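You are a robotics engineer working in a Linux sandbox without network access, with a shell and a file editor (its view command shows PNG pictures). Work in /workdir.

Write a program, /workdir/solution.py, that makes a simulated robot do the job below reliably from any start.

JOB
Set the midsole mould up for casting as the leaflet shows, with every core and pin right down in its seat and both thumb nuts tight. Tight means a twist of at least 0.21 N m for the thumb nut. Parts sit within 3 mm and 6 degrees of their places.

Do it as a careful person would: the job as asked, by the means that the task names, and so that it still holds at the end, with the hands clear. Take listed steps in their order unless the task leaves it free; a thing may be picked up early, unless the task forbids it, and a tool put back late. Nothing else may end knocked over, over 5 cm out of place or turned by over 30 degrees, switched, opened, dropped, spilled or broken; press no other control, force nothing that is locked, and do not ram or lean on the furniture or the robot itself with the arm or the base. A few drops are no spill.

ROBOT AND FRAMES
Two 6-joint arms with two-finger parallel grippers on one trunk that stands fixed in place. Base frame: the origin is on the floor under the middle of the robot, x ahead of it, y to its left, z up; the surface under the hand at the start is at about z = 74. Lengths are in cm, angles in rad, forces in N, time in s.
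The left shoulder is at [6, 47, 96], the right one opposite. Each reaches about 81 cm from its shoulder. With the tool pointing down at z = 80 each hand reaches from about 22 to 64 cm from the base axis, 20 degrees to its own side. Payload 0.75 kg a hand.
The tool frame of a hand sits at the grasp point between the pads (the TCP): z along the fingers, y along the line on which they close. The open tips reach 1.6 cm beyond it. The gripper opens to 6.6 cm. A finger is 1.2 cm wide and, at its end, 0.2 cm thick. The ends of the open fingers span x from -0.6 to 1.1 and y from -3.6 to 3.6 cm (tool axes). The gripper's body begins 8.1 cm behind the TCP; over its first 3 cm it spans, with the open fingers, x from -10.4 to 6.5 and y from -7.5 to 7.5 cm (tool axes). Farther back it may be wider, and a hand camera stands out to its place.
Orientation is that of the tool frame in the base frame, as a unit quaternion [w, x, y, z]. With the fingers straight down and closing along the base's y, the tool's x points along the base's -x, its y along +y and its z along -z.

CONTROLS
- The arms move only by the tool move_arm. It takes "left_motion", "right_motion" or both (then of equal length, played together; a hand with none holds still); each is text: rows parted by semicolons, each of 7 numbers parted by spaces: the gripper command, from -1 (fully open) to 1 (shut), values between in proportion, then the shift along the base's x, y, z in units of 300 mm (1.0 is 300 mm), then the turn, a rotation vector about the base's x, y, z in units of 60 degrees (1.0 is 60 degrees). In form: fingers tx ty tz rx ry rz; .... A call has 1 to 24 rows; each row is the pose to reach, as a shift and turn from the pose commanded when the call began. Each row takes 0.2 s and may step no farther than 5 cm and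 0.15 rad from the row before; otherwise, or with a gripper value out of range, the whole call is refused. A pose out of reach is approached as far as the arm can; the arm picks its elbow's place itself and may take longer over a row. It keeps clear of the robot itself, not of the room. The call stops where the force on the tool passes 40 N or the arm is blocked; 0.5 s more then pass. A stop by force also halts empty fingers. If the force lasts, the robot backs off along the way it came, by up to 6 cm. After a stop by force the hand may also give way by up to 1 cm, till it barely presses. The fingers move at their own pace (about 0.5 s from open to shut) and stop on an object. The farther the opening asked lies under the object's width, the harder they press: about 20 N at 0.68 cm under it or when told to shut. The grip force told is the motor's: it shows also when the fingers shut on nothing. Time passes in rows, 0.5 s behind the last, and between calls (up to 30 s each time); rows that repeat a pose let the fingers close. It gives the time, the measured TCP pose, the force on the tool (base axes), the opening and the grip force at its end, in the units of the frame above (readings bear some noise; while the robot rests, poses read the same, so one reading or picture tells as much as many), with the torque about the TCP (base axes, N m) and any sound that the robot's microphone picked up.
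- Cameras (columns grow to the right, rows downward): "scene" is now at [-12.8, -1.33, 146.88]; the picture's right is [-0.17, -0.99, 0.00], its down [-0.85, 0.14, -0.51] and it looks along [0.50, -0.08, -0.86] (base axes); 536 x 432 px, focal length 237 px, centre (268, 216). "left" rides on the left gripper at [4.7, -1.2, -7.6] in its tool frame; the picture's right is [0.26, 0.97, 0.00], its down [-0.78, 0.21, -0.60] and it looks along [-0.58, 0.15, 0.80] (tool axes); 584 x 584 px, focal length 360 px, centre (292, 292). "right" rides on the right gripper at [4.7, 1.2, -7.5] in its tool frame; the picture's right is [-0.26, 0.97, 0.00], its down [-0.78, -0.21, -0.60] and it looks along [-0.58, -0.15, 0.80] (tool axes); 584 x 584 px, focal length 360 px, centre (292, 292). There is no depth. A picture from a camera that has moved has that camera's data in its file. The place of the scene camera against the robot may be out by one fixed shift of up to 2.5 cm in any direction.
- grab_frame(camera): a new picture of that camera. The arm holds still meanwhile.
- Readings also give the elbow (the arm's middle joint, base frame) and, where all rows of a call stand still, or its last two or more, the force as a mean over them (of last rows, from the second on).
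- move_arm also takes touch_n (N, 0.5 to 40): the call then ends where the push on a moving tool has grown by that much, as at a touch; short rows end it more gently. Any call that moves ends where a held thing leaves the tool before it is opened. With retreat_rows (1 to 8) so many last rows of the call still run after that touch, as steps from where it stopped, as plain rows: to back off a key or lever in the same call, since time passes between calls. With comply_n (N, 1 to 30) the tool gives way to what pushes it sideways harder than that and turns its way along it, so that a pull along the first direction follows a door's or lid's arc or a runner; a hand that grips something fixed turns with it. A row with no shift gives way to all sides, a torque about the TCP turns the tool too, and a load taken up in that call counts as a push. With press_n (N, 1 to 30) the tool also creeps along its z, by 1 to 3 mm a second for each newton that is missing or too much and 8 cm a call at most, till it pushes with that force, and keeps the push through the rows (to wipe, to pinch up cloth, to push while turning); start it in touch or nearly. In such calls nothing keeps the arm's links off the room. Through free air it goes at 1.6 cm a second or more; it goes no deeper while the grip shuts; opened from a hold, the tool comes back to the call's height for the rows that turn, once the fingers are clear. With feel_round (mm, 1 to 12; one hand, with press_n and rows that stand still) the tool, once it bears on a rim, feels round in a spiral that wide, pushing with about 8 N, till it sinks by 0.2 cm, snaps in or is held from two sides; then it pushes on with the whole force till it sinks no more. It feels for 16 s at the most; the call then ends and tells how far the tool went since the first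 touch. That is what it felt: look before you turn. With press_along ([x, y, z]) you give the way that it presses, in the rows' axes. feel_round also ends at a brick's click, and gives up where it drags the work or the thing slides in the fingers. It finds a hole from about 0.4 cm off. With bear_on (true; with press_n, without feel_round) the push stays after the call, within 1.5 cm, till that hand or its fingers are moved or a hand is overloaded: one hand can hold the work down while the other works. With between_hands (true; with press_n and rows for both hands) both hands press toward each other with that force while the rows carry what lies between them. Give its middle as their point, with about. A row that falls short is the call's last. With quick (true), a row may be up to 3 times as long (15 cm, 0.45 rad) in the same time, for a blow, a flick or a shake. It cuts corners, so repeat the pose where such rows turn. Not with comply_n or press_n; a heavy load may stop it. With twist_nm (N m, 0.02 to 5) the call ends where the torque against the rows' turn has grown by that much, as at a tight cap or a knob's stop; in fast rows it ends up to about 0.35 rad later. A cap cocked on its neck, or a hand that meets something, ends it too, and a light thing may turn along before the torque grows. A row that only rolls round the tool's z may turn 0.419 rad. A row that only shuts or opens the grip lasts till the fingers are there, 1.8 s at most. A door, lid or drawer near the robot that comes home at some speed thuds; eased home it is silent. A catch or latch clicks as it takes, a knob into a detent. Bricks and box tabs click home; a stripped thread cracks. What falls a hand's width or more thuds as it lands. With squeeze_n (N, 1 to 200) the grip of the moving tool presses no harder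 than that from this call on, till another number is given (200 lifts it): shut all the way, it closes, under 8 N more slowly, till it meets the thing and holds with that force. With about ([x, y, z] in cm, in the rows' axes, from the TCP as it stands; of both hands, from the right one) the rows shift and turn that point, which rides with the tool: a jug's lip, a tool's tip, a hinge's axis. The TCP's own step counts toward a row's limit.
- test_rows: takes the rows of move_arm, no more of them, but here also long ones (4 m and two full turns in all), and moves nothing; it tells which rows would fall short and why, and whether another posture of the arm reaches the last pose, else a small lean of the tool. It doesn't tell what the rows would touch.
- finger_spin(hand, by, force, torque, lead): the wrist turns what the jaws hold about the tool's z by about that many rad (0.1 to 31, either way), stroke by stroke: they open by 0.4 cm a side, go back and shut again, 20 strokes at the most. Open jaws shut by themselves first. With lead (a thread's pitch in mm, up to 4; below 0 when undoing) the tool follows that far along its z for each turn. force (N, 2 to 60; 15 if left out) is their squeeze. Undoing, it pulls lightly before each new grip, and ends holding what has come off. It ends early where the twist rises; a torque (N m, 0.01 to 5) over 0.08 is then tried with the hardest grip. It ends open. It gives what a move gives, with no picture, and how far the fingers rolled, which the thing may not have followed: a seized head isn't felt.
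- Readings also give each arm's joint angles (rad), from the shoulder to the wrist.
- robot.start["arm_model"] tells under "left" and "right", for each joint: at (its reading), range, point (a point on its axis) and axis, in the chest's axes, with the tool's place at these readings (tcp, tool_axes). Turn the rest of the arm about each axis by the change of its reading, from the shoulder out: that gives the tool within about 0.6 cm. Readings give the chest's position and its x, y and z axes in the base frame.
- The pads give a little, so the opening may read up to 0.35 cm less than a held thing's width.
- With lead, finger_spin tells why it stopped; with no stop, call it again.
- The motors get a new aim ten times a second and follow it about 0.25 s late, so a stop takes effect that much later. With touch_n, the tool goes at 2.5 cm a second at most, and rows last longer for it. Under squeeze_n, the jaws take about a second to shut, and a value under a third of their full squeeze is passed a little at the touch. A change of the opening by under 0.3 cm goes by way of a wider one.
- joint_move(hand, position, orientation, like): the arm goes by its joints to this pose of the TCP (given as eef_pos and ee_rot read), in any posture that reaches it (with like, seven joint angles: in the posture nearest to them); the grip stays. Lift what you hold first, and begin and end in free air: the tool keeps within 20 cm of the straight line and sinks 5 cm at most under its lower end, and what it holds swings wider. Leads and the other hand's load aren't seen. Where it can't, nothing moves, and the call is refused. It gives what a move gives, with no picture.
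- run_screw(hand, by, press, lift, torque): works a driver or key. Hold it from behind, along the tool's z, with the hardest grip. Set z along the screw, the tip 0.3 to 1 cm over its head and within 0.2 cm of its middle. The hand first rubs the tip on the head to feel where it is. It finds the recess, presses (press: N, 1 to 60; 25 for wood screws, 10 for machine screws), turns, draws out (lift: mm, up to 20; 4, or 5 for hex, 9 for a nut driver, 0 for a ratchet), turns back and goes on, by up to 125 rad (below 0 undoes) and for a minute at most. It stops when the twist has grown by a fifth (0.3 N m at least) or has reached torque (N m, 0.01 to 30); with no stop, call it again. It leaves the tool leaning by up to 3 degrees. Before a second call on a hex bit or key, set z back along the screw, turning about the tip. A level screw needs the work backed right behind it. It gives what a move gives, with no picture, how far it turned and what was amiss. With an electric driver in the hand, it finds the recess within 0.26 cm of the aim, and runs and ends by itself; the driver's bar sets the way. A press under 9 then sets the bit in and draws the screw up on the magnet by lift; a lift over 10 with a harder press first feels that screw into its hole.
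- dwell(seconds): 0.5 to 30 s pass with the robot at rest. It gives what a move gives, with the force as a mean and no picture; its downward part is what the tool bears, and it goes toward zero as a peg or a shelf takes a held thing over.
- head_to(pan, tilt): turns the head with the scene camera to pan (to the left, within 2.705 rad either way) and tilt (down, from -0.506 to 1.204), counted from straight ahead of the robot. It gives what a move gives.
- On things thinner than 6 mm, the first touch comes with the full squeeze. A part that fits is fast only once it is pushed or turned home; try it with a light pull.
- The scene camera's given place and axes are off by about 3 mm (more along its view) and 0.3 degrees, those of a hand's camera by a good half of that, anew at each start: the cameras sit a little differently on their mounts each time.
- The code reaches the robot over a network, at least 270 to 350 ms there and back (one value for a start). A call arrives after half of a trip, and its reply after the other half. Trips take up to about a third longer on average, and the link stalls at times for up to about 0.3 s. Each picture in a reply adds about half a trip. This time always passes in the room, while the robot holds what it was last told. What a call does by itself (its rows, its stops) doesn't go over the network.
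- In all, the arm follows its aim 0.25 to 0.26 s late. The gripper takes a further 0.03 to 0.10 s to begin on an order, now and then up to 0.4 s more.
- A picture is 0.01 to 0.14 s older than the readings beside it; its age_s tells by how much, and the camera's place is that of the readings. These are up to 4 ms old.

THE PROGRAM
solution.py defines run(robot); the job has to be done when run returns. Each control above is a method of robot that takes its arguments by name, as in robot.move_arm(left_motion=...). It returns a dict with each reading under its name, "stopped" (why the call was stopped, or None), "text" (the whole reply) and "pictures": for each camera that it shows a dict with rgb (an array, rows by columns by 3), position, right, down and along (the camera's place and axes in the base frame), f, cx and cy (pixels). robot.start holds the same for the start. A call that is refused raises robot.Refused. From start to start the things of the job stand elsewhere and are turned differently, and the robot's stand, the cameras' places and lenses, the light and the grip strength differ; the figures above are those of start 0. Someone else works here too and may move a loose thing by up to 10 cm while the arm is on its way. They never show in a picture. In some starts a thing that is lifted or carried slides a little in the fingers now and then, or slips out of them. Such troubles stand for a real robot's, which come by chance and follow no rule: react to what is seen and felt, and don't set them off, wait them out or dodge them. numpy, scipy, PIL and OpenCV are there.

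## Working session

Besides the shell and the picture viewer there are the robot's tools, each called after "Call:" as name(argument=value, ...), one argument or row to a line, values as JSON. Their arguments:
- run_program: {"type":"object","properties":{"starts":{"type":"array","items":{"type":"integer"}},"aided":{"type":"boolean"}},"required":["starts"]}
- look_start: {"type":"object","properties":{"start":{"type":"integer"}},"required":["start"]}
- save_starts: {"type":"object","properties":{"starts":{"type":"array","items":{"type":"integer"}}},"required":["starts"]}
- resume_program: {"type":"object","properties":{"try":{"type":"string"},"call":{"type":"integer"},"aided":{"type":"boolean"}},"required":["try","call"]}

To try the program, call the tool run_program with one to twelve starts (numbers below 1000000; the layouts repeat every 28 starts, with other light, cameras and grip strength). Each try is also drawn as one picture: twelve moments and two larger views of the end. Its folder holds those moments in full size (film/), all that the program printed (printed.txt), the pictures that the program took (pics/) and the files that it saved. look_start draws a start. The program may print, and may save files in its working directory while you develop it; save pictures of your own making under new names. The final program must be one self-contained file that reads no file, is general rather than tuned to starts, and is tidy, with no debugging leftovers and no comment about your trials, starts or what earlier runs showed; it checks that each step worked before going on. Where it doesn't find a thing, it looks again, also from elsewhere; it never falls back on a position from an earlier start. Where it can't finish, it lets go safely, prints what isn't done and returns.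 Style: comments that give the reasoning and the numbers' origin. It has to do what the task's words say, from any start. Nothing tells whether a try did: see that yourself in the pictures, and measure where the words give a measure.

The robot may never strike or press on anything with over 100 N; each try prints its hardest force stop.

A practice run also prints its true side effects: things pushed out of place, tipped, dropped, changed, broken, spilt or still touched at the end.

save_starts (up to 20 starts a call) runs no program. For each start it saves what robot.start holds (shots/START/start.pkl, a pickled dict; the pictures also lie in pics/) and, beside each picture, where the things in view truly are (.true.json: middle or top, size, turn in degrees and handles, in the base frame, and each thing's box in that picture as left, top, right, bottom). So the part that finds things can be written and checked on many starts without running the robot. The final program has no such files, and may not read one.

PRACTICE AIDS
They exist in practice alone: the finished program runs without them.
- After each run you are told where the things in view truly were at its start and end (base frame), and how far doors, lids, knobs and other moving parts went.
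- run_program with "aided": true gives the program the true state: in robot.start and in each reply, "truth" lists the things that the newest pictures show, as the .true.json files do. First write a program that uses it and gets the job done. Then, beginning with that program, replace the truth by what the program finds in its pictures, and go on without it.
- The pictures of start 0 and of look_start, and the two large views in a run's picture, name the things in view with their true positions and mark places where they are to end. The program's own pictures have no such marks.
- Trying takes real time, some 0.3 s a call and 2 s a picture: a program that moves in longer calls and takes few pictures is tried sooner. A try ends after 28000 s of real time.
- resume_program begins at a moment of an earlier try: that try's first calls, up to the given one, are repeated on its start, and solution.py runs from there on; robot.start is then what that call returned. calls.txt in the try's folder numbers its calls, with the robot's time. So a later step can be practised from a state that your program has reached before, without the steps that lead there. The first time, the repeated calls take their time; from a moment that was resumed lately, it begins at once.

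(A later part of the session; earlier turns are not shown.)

View /workdir/view/a.png

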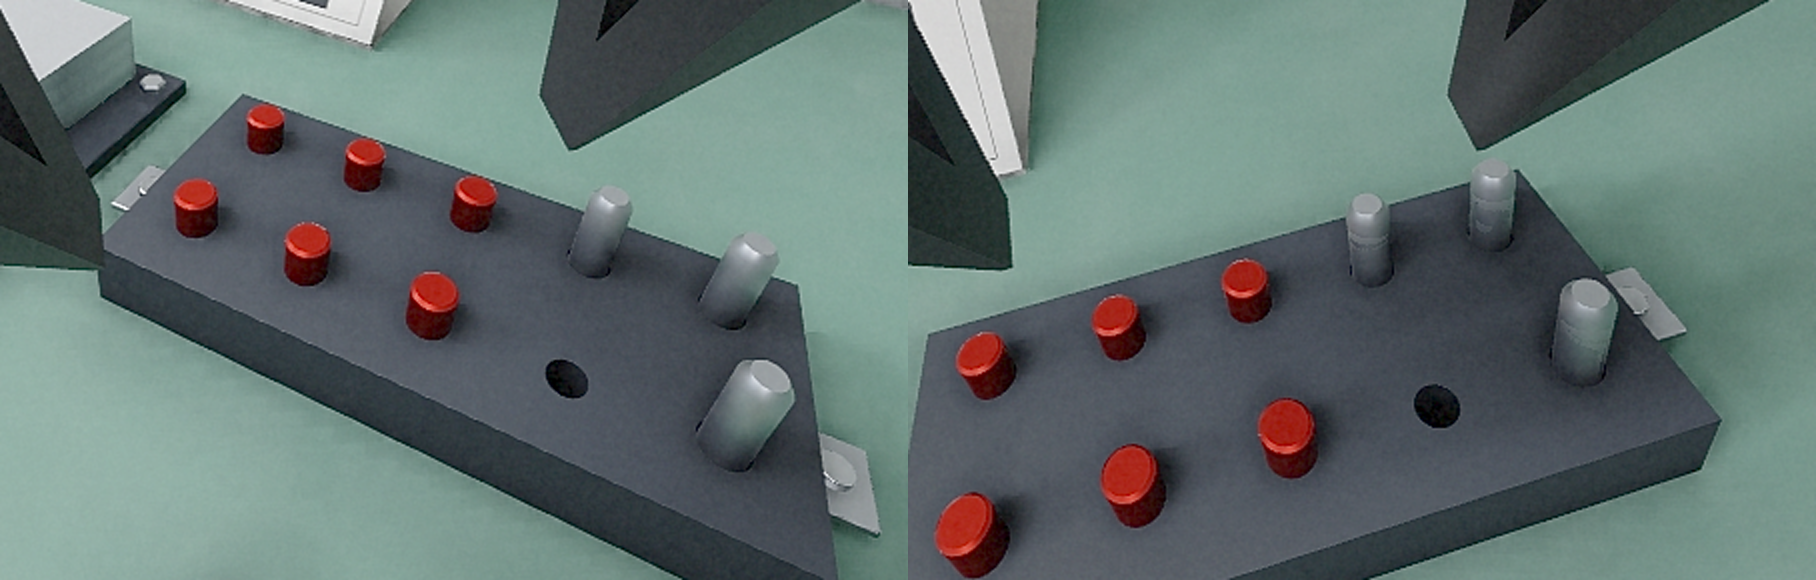

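```bash
cd /workdir && ls -la . src dev && cat src/00_head.py src/10_solids.py
```

```text
.:
total 44
drwxr-xr-x  9 agent agent 4096 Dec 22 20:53 .
drwxr-xr-x 22 root  root  4096 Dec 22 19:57 ..
drwxr-xr-x  2 agent agent 4096 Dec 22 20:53 dev
drwxr-xr-x  2 agent agent 4096 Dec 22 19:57 pics
drwxr-xr-x 11 agent agent 4096 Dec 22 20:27 runs
drwxr-xr-x 30 agent agent 4096 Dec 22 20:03 shots
-rw-r--r--  1 agent agent 3571 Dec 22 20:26 solution.py
drwxr-xr-x  2 agent agent 4096 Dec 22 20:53 src
drwxr-xr-x  3 agent agent 4096 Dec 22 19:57 start0
drwxr-xr-x  2 agent agent 4096 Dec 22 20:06 view

dev:
total 204
drwxr-xr-x 2 agent agent  4096 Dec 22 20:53 .
drwxr-xr-x 9 agent agent  4096 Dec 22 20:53 ..
-rw-r--r-- 1 agent agent   621 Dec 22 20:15 a3.py
-rw-r--r-- 1 agent agent  2330 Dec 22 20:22 ba.py
-rw-r--r-- 1 agent agent   629 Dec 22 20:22 ba1.py
-rw-r--r-- 1 agent agent   967 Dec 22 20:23 ba2.py
-rw-r--r-- 1 agent agent  2814 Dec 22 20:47 ba3.py
-rw-r--r-- 1 agent agent  1326 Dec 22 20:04 base0.py
-rw-r--r-- 1 agent agent  1022 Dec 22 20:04 e1.py
-rw-r--r-- 1 agent agent  1105 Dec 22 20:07 e2.py
-rw-r--r-- 1 agent agent   674 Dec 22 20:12 e3.py
-rw-r--r-- 1 agent agent  1859 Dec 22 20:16 e4.py
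-rw-r--r-- 1 agent agent   696 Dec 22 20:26 e5.py
-rw-r--r-- 1 agent agent  1217 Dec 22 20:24 er1.py
-rw-r--r-- 1 agent agent  1227 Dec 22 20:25 er2.py
-rw-r--r-- 1 agent agent   698 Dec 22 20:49 er3.py
-rw-r--r-- 1 agent agent 85353 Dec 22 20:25 err.pkl
-rw-r--r-- 1 agent agent  1045 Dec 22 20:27 g1.py
-rw-r--r-- 1 agent agent  1402 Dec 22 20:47 g2.py
-rw-r--r-- 1 agent agent   438 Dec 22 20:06 k1.py
-rw-r--r-- 1 agent agent  2875 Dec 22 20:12 kin.py
-rw-r--r-- 1 agent agent  1257 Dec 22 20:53 lib.py
-rw-r--r-- 1 agent agent  3455 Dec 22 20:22 models.py
-rw-r--r-- 1 agent agent  1024 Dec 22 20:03 mont.py
-rw-r--r-- 1 agent agent  1658 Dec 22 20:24 mould.json
-rw-r--r-- 1 agent agent   801 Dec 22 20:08 mv.py
-rw-r--r-- 1 agent agent  1152 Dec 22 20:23 plate.json
-rw-r--r-- 1 agent agent  1089 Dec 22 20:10 r1.py
-rw-r--r-- 1 agent agent  1478 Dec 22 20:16 r2.py
-rw-r--r-- 1 agent agent  6055 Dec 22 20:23 trk.py

src:
total 32
drwxr-xr-x 2 agent agent  4096 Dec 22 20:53 .
drwxr-xr-x 9 agent agent  4096 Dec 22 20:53 ..
-rw-r--r-- 1 agent agent  1894 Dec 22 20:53 00_head.py
-rw-r--r-- 1 agent agent  5602 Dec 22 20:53 10_solids.py
-rw-r--r-- 1 agent agent 10670 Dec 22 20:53 30_vision.py
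"""Sets the midsole mould up for casting, in the order of its leaflet.

Lengths are in cm and angles in rad. A pose is a 4 x 4 matrix; a twist is a shift and a rotation vector.
"""
import cv2
import numpy as np
from scipy.interpolate import CubicSpline
from scipy.spatial import ConvexHull
from scipy.spatial.transform import Rotation


# ---------------------------------------------------------------- poses

UP = np.array([0.0, 0.0, 1.0])


def unit(v):
    v = np.asarray(v, float)
    return v / np.maximum(np.linalg.norm(v, axis=-1, keepdims=True), 1e-9)


def rotm(vector):
    return cv2.Rodrigues(np.array(vector, float))[0]


def rotv(matrix):
    return Rotation.from_matrix(matrix).as_rotvec()


def wrap(angle, period=2 * np.pi):
    return (angle + period / 2) % period - period / 2


def pose(place=(0, 0, 0), rotation=np.eye(3)):
    T = np.eye(4)
    T[:3, :3], T[:3, 3] = rotation, place
    return T


def upright(place, yaw=0.0):
    return pose(place, rotm(UP * yaw))


def inv(T):
    return pose(-T[:3, :3].T @ T[:3, 3], T[:3, :3].T)


def apply(T, points):
    return np.asarray(points, float) @ T[:3, :3].T + T[:3, 3]


def raised(T, height):
    return pose(UP * height) @ T


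def twist(x):
    return pose(x[:3], rotm(x[3:]))


def untwist(T):
    return np.r_[T[:3, 3], rotv(T[:3, :3])]


def adjoint(T):
    """Turns a small twist in T's own frame into the same twist in the frame that T is given in."""
    R = T[:3, :3]
    return np.block([[R, np.cross(T[:3, 3], R.T).T], [np.zeros((3, 3)), R]])


def between(A, B, share):
    turn = rotv(B[:3, :3] @ A[:3, :3].T)
    return pose(A[:3, 3] + share * (B[:3, 3] - A[:3, 3]), rotm(share * turn) @ A[:3, :3])


def yaw_of(T):
    return np.arctan2(T[1, 0], T[0, 0])


def lean_of(T):
    return np.arccos(np.clip(T[2, 2], -1, 1))


def spread(*deviations):
    return np.diag(np.square(np.array(deviations, float)))


# ---------------------------------------------------------------- solids and their edges

class Solid:
    """A convex body. It serves as an obstacle, as a thing that hides others and as an outline to look for."""

    def __init__(self, points, planes=None):
        self.points = np.asarray(points, float)
        if planes is None:
            planes = np.unique(ConvexHull(self.points).equations.round(4), axis=0)
        self.planes = planes
        self.middle = (self.points.min(0) + self.points.max(0)) / 2
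        self.radius = np.linalg.norm(self.points - self.middle, axis=1).max()

    def at(self, T):
        normals = self.planes[:, :3] @ T[:3, :3].T
        return Solid(apply(T, self.points), np.c_[normals, self.planes[:, 3] - normals @ T[:3, 3]])

    def gap(self, points):
        """Distance to the surface: below 0 inside, and somewhat too small off the corners."""
        return (points @ self.planes[:, :3].T + self.planes[:, 3]).max(-1)

    def hit(self, eye, rays, margin=0.0):
        """At which multiple of each ray from the eye the body begins (infinite where it is missed)."""
        height = self.planes[:, :3] @ eye + self.planes[:, 3] - margin
        slope = rays @ self.planes[:, :3].T
        reach = -height / np.where(np.abs(slope) < 1e-9, 1e-9, slope)
        enter = np.where(slope < 0, reach, 0).max(-1)
        leave = np.where(slope >= 0, reach, np.inf).min(-1)
        return np.where(enter < leave, enter, np.inf)

    def hides(self, points, eye, margin=0.0):
        return self.hit(eye, points - eye, margin) < 1

    def outline(self, eye, colour, step=0.12, weight=1.0, either=False):
        """The silhouette from the eye, as edges. The colour is stronger inside it."""
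        ahead = unit(self.middle - eye)
        across = unit(np.cross(ahead, [0.31, 0.57, 0.13]))
        rays = self.points - eye
        flat = rays @ np.c_[across, np.cross(ahead, across)] / (rays @ ahead)[:, None]
        order = cv2.convexHull(flat.astype(np.float32), returnPoints=False)[:, 0]
        order = np.r_[order, order[0]]
        run = np.r_[0, np.cumsum(np.linalg.norm(np.diff(flat[order], axis=0), axis=1))]
        marks = np.arange(0, run[-1], step / np.linalg.norm(self.middle - eye))
        side = np.searchsorted(run, marks, side="right") - 1
        start, along = self.points[order[side]], np.diff(self.points[order], axis=0)[side]
        points = start + along * ((marks - run[side]) / np.diff(run)[side])[:, None]
        return edges(points, unit(along), unit(self.middle - points), colour, weight, either)


def box(x, y, z):
    return Solid([(a, b, c) for a in x for b in y for c in z])


def lathe(profile, oval=1.0, sides=48):
    """A round body from (radius, height) pairs; oval is its width as a share of its length."""
    angle = np.arange(sides) * 2 * np.pi / sides
    return Solid(np.vstack([np.c_[r * np.cos(angle), oval * r * np.sin(angle), np.full(sides, z)]
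                            for r, z in profile]))


# Mixes of red, green and blue that set each thing off. All are linear, so blur doesn't shift an edge. The bench is
# green, so grey leans on red; the green core is set off by having far less red than the bench has.
GREY = np.array([0.6, 0.1, 0.3])
RED = np.array([1.0, -0.7, -0.3])
YELLOW = np.array([0.9, 0.1, -1.0])
BLUE = np.array([-0.3, -0.7, 1.0])
GREEN = np.array([-1.5, 1.0, 0.0])


def edges(points, along, toward, colour=GREY, weight=1.0, either=False):
    """A table of edge points: place (0:3), direction (3:6), the side on which the colour is stronger (6:9), that
    colour (9:12), weight (12), and whether either side may be the stronger one (13)."""
    count = len(points)
    columns = [np.broadcast_to(np.asarray(c, float), (count, 3)) for c in (points, along, toward, colour)]
    return np.column_stack(columns + [np.full(count, weight), np.full(count, float(either))])


def ring(x, y, z, a, b=None, count=16, outward=1, **style):
    b = a if b is None else b
    angle = np.arange(count) * 2 * np.pi / count
    cos, sin, zero = np.cos(angle), np.sin(angle), np.zeros(count)
    return edges(np.c_[x + a * cos, y + b * sin, z + zero], unit(np.c_[-a * sin, b * cos, zero]),
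                 outward * unit(np.c_[b * cos, a * sin, zero]), **style)


def line(start, end, toward, count, **style):
    start, end = np.array(start, float), np.array(end, float)
    share = (np.arange(count)[:, None] + 0.5) / count
    return edges(start + share * (end - start), unit(end - start), toward, **style)


def frame(x, y, z, step, outward=1, **style):
    """The edges of a level rectangle."""
    nx, ny = (max(2, round((side[1] - side[0]) / step)) for side in (x, y))
    return np.vstack([line((x[0], y[k], z), (x[1], y[k], z), (0, sign * outward, 0), nx, **style)
                      for k, sign in ((0, -1), (1, 1))] +
                     [line((x[k], y[0], z), (x[k], y[1], z), (sign * outward, 0, 0), ny, **style)
                      for k, sign in ((0, -1), (1, 1))])


def facing(table, eye, least):
    """The edges whose stronger side lies toward the eye (least above 0) or away from it (below 0)."""
    toward = ((eye - table[:, :3]) * table[:, 6:9]).sum(1)
    return table[toward > least if least > 0 else toward < least]


def unhidden(table, eye, solids, margin=0.1):
    for solid in solids:
        table = table[~solid.hides(table[:, :3], eye, margin)]
    return table


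def edges_at(T, table):
    moved = table.copy()
    moved[:, :3] = apply(T, table[:, :3])
    moved[:, 3:6], moved[:, 6:9] = table[:, 3:6] @ T[:3, :3].T, table[:, 6:9] @ T[:3, :3].T
    return moved
```

```bash
cd /workdir && cat src/30_vision.py dev/lib.py dev/kin.py
```

```text
# ---------------------------------------------------------------- fitting shapes to pictures

class Fit:
    """A shape's pose as found in a picture: its covariance (a twist in its own frame), how many edge points were
    matched, and which share that is of those in sight."""

    def __init__(self, T, cov=None, count=0.0, share=0.0, info=None):
        self.T, self.cov, self.count, self.share, self.info = T, cov, count, share, info


class View:
    """One picture, with the pose of its camera (x to the right, y down, z ahead)."""

    CELL = 3                # px; coarseness of the map of what stands in the way
    NARROW = ((4, 1.0), (2.5, 0.9), (2.5, 0.9))          # rounds of (search reach, blur), px
    WIDE = ((14, 2.5), (8, 1.8), (5, 1.2)) + NARROW[1:]

    def __init__(self, picture):
        self.rgb = picture["rgb"].astype(np.float32)
        self.f = picture["f"]
        self.centre = np.array([picture["cx"], picture["cy"]]) - 0.5
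        self.size = np.array(self.rgb.shape[1::-1])
        axes = np.array([picture["right"], picture["down"], picture["along"]]).T
        self.camera = pose(picture["position"], Rotation.from_matrix(axes).as_matrix())
        self.blurs = {}
        u, v = np.meshgrid(*(np.arange(1, n + 1, self.CELL) for n in self.size))
        self.cells = self.rays(np.dstack([u, v]))
        self.hand = np.full(u.shape, 1e3, np.float32)
        self.depth = self.hand

    def rays(self, pixels):
        flat = (pixels - self.centre) / self.f
        return np.concatenate([flat, np.ones(flat.shape[:-1] + (1,))], -1)

    def pixels(self, points):
        """Where points given in the camera's frame show."""
        return points[..., :2] / np.maximum(points[..., 2:], 0.5) * self.f + self.centre

    def project(self, points):
        return self.pixels(apply(inv(self.camera), points))

    def on_level(self, pixels, height):
        rays = self.rays(np.asarray(pixels, float)) @ self.camera[:3, :3].T
        return self.camera[:3, 3] + rays * (height - self.camera[2, 3]) / np.minimum(rays[..., 2:], -1e-3)

    def inside(self, pixels, border=4):
        return ((pixels > border) & (pixels < self.size - 1 - border)).all(-1)

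    def depth_of(self, solids):
        """The depth at which the solids begin, cell by cell and widened by one cell."""
        depth = np.full(self.hand.shape, 1e3, np.float32)
        for solid in solids:
            solid = solid.at(inv(self.camera))
            window = np.s_[:, :]
            if solid.points[:, 2].max() < 0.5:
                continue
            if solid.points[:, 2].min() > 0.5:
                cells = self.pixels(solid.points) / self.CELL
                low, high = np.maximum(cells.min(0), 0).astype(int), np.maximum(cells.max(0) + 2, 0).astype(int)
                window = np.s_[low[1]:high[1], low[0]:high[0]]
            if depth[window].size:
                depth[window] = np.minimum(depth[window], solid.hit(np.zeros(3), self.cells[window]))
        return cv2.erode(depth, np.ones((3, 3)))

    def blocked_by(self, solids):
        """Names what may stand in front of the shapes looked for next, besides the hand."""
        self.depth = np.minimum(self.hand, self.depth_of(solids))

    def in_sight(self, pixels, depth):
        cell = np.clip(pixels / self.CELL, 0, np.array(self.depth.shape[::-1]) - 1).astype(int)
        return self.depth[cell[..., 1], cell[..., 0]] > depth - 0.1

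    def blurred(self, sigma):
        if sigma not in self.blurs:
            self.blurs[sigma] = cv2.GaussianBlur(self.rgb, (0, 0), sigma)
        return self.blurs[sigma]

    def colours(self, pixels, sigma):
        return cv2.remap(self.blurred(sigma), pixels.astype(np.float32), None, cv2.INTER_LINEAR,
                         borderMode=cv2.BORDER_REPLICATE)

    def lay(self, M, table):
        """Pixels, unit normals (toward the stronger side) and depths of the edges of a shape at M in the camera."""
        points = apply(M, table[:, :3])
        pixels = self.pixels(points)
        along, toward = (self.pixels(points + 0.01 * table[:, k:k + 3] @ M[:3, :3].T) - pixels for k in (3, 6))
        normals = unit(np.c_[-along[:, 1], along[:, 0]])
        return pixels, normals * np.sign((toward * normals).sum(1))[:, None], points[:, 2]

    def seek(self, table, pixels, normals, depth, reach, sigma):
        """Searches across each edge for a step of its colour. Gives the step's distance and a weight."""
        pitch = max(0.5, sigma / 2)
        count = int(reach / pitch) + 2
        offsets = np.arange(-count, count + 1) * pitch
        track = pixels[:, None] + offsets[:, None] * normals[:, None]
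        beside = 1.5 * max(sigma, 1) * np.c_[-normals[:, 1], normals[:, 0]][:, None]
        rgb = sum(self.colours(track + k * beside, sigma) for k in (-1, 0, 1)) / 3
        level = np.einsum("nkc,nc->nk", rgb, table[:, 9:12])
        rise = (level[:, 2:] - level[:, :-2]) * (sigma + 0.6) / (2 * pitch)
        rise = np.where(table[:, 13:] > 0, np.abs(rise), rise)
        # A step counts against the brightness around it, so that dim pictures do as well as bright ones.
        contrast = rise / (rgb[:, 1:-1].mean(-1) + 25)
        peak = np.zeros(rise.shape, bool)
        peak[:, 1:-1] = (rise[:, 1:-1] >= rise[:, :-2]) & (rise[:, 1:-1] > rise[:, 2:])
        contrast = np.maximum(contrast, 0) * (peak & self.in_sight(track[:, 1:-1], depth[:, None]))
        offsets = offsets[1:-1]
        liking = contrast / (contrast + 0.06) * np.exp(-0.5 * (offsets / (0.8 * reach)) ** 2)
        rows, best = np.arange(len(table)), np.clip(liking.argmax(1), 1, len(offsets) - 2)
        before, top, after = (rise[rows, best + k] for k in (-1, 0, 1))
        fraction = np.clip(0.5 * (before - after) / np.minimum(before - 2 * top + after, -1e-6), -0.5, 0.5)
        # Grain alone makes contrasts of about 0.008.
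        return offsets[best] + pitch * fraction, np.clip((contrast[rows, best] - 0.008) / 0.05, 0, 1)

    def fit(self, shape, expected, cov, start=None, rounds=WIDE):
        """Moves a shape until its edges lie on the picture's. shape(eye) gives its edges as seen from a place in
        its own frame; expected and cov say what is known of its pose beforehand."""
        T, prior = expected if start is None else start, np.linalg.inv(cov)
        for reach, sigma in rounds:
            M = inv(self.camera) @ T
            table = shape(inv(M)[:3, 3])
            pixels, normals, depth = self.lay(M, table)
            seen = (depth > 2) & self.inside(pixels) & self.in_sight(pixels, depth)
            if seen.sum() < 10:
                return Fit(T, cov)
            table, pixels, normals, depth = table[seen], pixels[seen], normals[seen], depth[seen]
            offset, strength = self.seek(table, pixels, normals, depth, reach, sigma)
            found, strength = pixels + offset[:, None] * normals, strength * table[:, 12]
            scale = max(0.7, reach / 4)
            for _ in range(5):
                M = inv(self.camera) @ T
                points = apply(M, table[:, :3])
                miss = ((found - self.pixels(points)) * normals).sum(1)
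                slope = np.c_[normals, -(normals * points[:, :2]).sum(1) / points[:, 2]] * self.f / points[:, 2:]
                slope = slope @ M[:3, :3]
                jacobian = np.c_[slope, np.cross(table[:, :3], slope)]
                # Neighbouring points err alike, so each counts as if it were twice as noisy as the scale.
                weight = strength / (1 + (miss / scale) ** 2) ** 2 / (2 * scale) ** 2
                info = jacobian.T @ (jacobian * weight[:, None])
                pull = jacobian.T @ (weight * miss) - prior @ untwist(inv(expected) @ T)
                T = T @ twist(np.linalg.solve(info + prior, pull))
        count = (strength * (np.abs(miss) < 1.3)).sum()
        return Fit(T, np.linalg.inv(info + prior), count, count / table[:, 12].sum(), info)

    def match(self, table, poses, sigma, tilted=True):
        """How well the edges lie on steps of their colour, for each of many poses."""
        M = inv(self.camera) @ poses
        points = np.einsum("kij,nj->kni", M[:, :3, :3], table[:, :3]) + M[:, None, :3, 3]
        pixels = self.pixels(points)
        along, toward = (self.pixels(points + 0.01 * np.einsum("kij,nj->kni", M[:, :3, :3], table[:, k:k + 3]))
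                         - pixels for k in (3, 6))
        normals = unit(np.dstack([-along[..., 1], along[..., 0]]))
        normals *= np.sign((toward * normals).sum(-1))[..., None] * sigma
        strong, weak = self.colours(pixels + normals, sigma), self.colours(pixels - normals, sigma)
        rise = ((strong - weak) * table[:, 9:12]).sum(-1) / ((strong + weak).mean(-1) / 2 + 25)
        rise = np.where(table[:, 13] > 0, np.abs(rise), rise)
        seen = self.inside(pixels) & self.in_sight(pixels, points[..., 2])
        return (rise / (np.abs(rise) + 0.15) * seen) @ table[:, 12] / table[:, 12].sum()

    def best_of(self, shape, poses, sigma, count, apart):
        """The few poses that match best and are unlike each other, with their scores."""
        poses = np.array(poses)
        table = shape(apply(inv(poses[len(poses) // 2]), self.camera[:3, 3]))
        table = table[::max(1, len(table) // 160)]
        score = np.concatenate([self.match(table, poses[k:k + 1000], sigma) for k in range(0, len(poses), 1000)])
        corners = np.einsum("kij,nj->kni", poses[:, :3, :3], table[::8, :3]) + poses[:, None, :3, 3]
        chosen = []
        for _ in range(count):
            best = score.argmax()
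            chosen.append((poses[best], score[best]))
            score = np.where(np.linalg.norm(corners - corners[best], axis=-1).max(1) < apart, -1, score)
        return chosen

    def find(self, shape, expected, cov, swing):
        """As fit, for a shape that may show up to swing (rad) away from where it is expected."""
        steps = np.arange(-swing, swing + 1e-6, 0.012)
        turns = [(a, b, c) for a in steps for b in steps for c in steps[::3] if abs(c) < 0.08]
        poses = np.tile(np.eye(4), (len(turns), 1, 1))
        poses[:, :3, :3] = Rotation.from_rotvec(turns).as_matrix()
        poses = self.camera @ poses @ inv(self.camera) @ expected
        starts = [expected] + [T for T, _ in self.best_of(shape, poses, 3.0, 5, 1.0)]
        return max((self.fit(shape, expected, cov, start) for start in starts), key=lambda fit: fit.count)

    def doubt(self, T, shift, turn):
        """The covariance that a shape at T seems to have if the camera's pose is off by this much."""
        A = adjoint(inv(T) @ self.camera)
        return A @ spread(shift, shift, shift, turn, turn, turn) @ A.T
import glob,pickle,json,sys
_src=''.join(open(f).read() for f in sorted(glob.glob('/workdir/src/*.py')))
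open('/tmp/all_src.py','w').write(_src)
exec(compile(_src,'/tmp/all_src.py','exec'))
np.set_printoptions(precision=3,suppress=True,linewidth=200)
def overlay(v,items,crop=None,sc=2,gamma=0.7):
    """items: (shape,T) ; returns upright BGR"""
    im=cv2.resize(np.uint8(255*(np.clip(v.rgb[...,::-1],0,255)/255)**gamma),None,fx=sc,fy=sc,interpolation=cv2.INTER_CUBIC); allp=[]
    for shape,T in items:
        M=inv(v.camera)@T; t=shape(inv(M)[:3,3]); px,n,d=v.lay(M,t); ok=(d>2)&v.inside(px)&v.in_sight(px,d)
        if ok.sum()==0: continue
        off,w=v.seek(t[ok],px[ok],n[ok],d[ok],2.5,0.9); allp.append(px[ok])
        for u,o,ww in zip(px[ok],off,w): cv2.circle(im,tuple(((u+0.5)*sc*4-2).astype(int)),4,(0,255,0) if abs(o)<1.3 and ww>0.3 else (255,0,255),-1,shift=2)
    if crop and allp:
        c=(np.vstack(allp).min(0)+np.vstack(allp).max(0))/2*sc; im=cv2.getRectSubPix(im,(crop,crop),tuple(map(float,c)))
    return im[::-1,::-1].copy()
def sheet(ims,cols,out='/workdir/view/a.png'):
    ims=list(ims)
    while len(ims)%cols: ims.append(0*ims[0])
    cv2.imwrite(out,np.vstack([np.hstack(ims[i:i+cols]) for i in range(0,len(ims),cols)]))
import numpy as np, cv2, pickle
from scipy.spatial.transform import Rotation as Rot
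def rotm(v): return cv2.Rodrigues(np.asarray(v,float))[0]
def rotv(R): return Rot.from_matrix(R).as_rotvec()
def q2R(q): return Rot.from_quat([q[1],q[2],q[3],q[0]]).as_matrix()
DOWN=np.diag([-1.,1,-1])
def rz(a): return rotm([0,0,a])
def ry(a): return rotm([0,a,0])
def rx(a): return rotm([a,0,0])
J=[0,1,3,4,5,6]
class Chain:
    def __init__(s,start,side):
        m=start['arm_model'][side]
        s.at=np.array(m['at'])[J]; s.pt=np.array(m['point'])[J]+start['chest position']
        s.ax=np.array(m['axis'])[J]; s.ax/=np.linalg.norm(s.ax,axis=1)[:,None]
        s.tcp=np.array(m['tcp'])+start['chest position']; s.R=Rot.from_matrix(np.array(m['tool_axes']).T).as_matrix()
        s.range=np.array(m['range'])[J]
    def fk(s,q):
        R=np.eye(3); t=np.zeros(3); P=[];A=[]
        for a,p,d in zip(s.ax,s.pt,q-s.at):
            P.append(R@p+t); A.append(R@a)
            r=rotm(a*d); t=t+R@(p-r@p); R=R@r
        p=R@s.tcp+t; A=np.array(A)
        return p,R@s.R,np.vstack([np.cross(A,p-np.array(P)).T,A.T])
    def ik(s,p,R,q):
        q=np.array(q,float); W=np.array([1,1,1,20,20,20.])
        for _ in range(60):
            p0,R0,Jm=s.fk(q); e=np.r_[p-p0,rotv(R@R0.T)]*W; Jm=Jm*W[:,None]
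            if np.abs(e).max()<1e-4: break
            d=np.linalg.solve(Jm.T@Jm+1e-2*np.eye(6),Jm.T@e); q+=d*min(1,0.3/np.abs(d).max())
        return q,np.abs(e).max()
class Arm:
    def __init__(s,robot,side,log):
        s.r=robot; s.side=side; s.last=robot.start; s.ch=Chain(robot.start,side); s.log=log
        s.p=np.array(robot.start[side+'_eef_pos']); s.R=DOWN.copy(); s.g=-1
    def q(s): return np.array(s.last[s.side+'_joint angles'])[J]
    def go(s,p=None,R=None,g=None,step=4.0,hold=1,tag=None,**kw):
        p=s.p if p is None else np.array(p,float); R=s.R if R is None else R
        if g is not None: s.g=g
        while True:
            d=p-s.p; w=rotv(R@s.R.T)
            n=max(1,int(np.ceil(max(np.linalg.norm(d)/step,np.linalg.norm(w)/0.14))))
            m=min(n,24-hold)
            rows=[[s.g,*(d*k/n/30),*(w*k/n/(np.pi/3))] for k in range(1,m+1)]
            rows+= [rows[-1]]*hold
            out=s.r.move_arm(**{s.side+'_motion':';'.join(' '.join('%.6f'%v for v in r) for r in rows)},**kw)
            s.p=s.p+d*m/n; s.R=rotm(w*m/n)@s.R; s.last=out
            s.log.append(dict(kind='move',side=s.side,p=s.p.copy(),R=s.R.copy(),out=out,tag=tag))
            if m==n or out['stopped']: return out
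    def snap(s,tag=None):
        o=s.r.grab_frame(camera=s.side); s.log.append(dict(kind='pic',side=s.side,out=s.last,pic=o['pictures'][s.side],truth=o.get('truth'),tag=tag)); return o
    def lean(s,p,t,yaw=None):
        sy=47 if s.side=='left' else -47
        az=np.arctan2(p[1]-sy,p[0]-6)
        return rz(az)@ry(-t)@rz(0 if yaw is None else yaw-az)@DOWN
```

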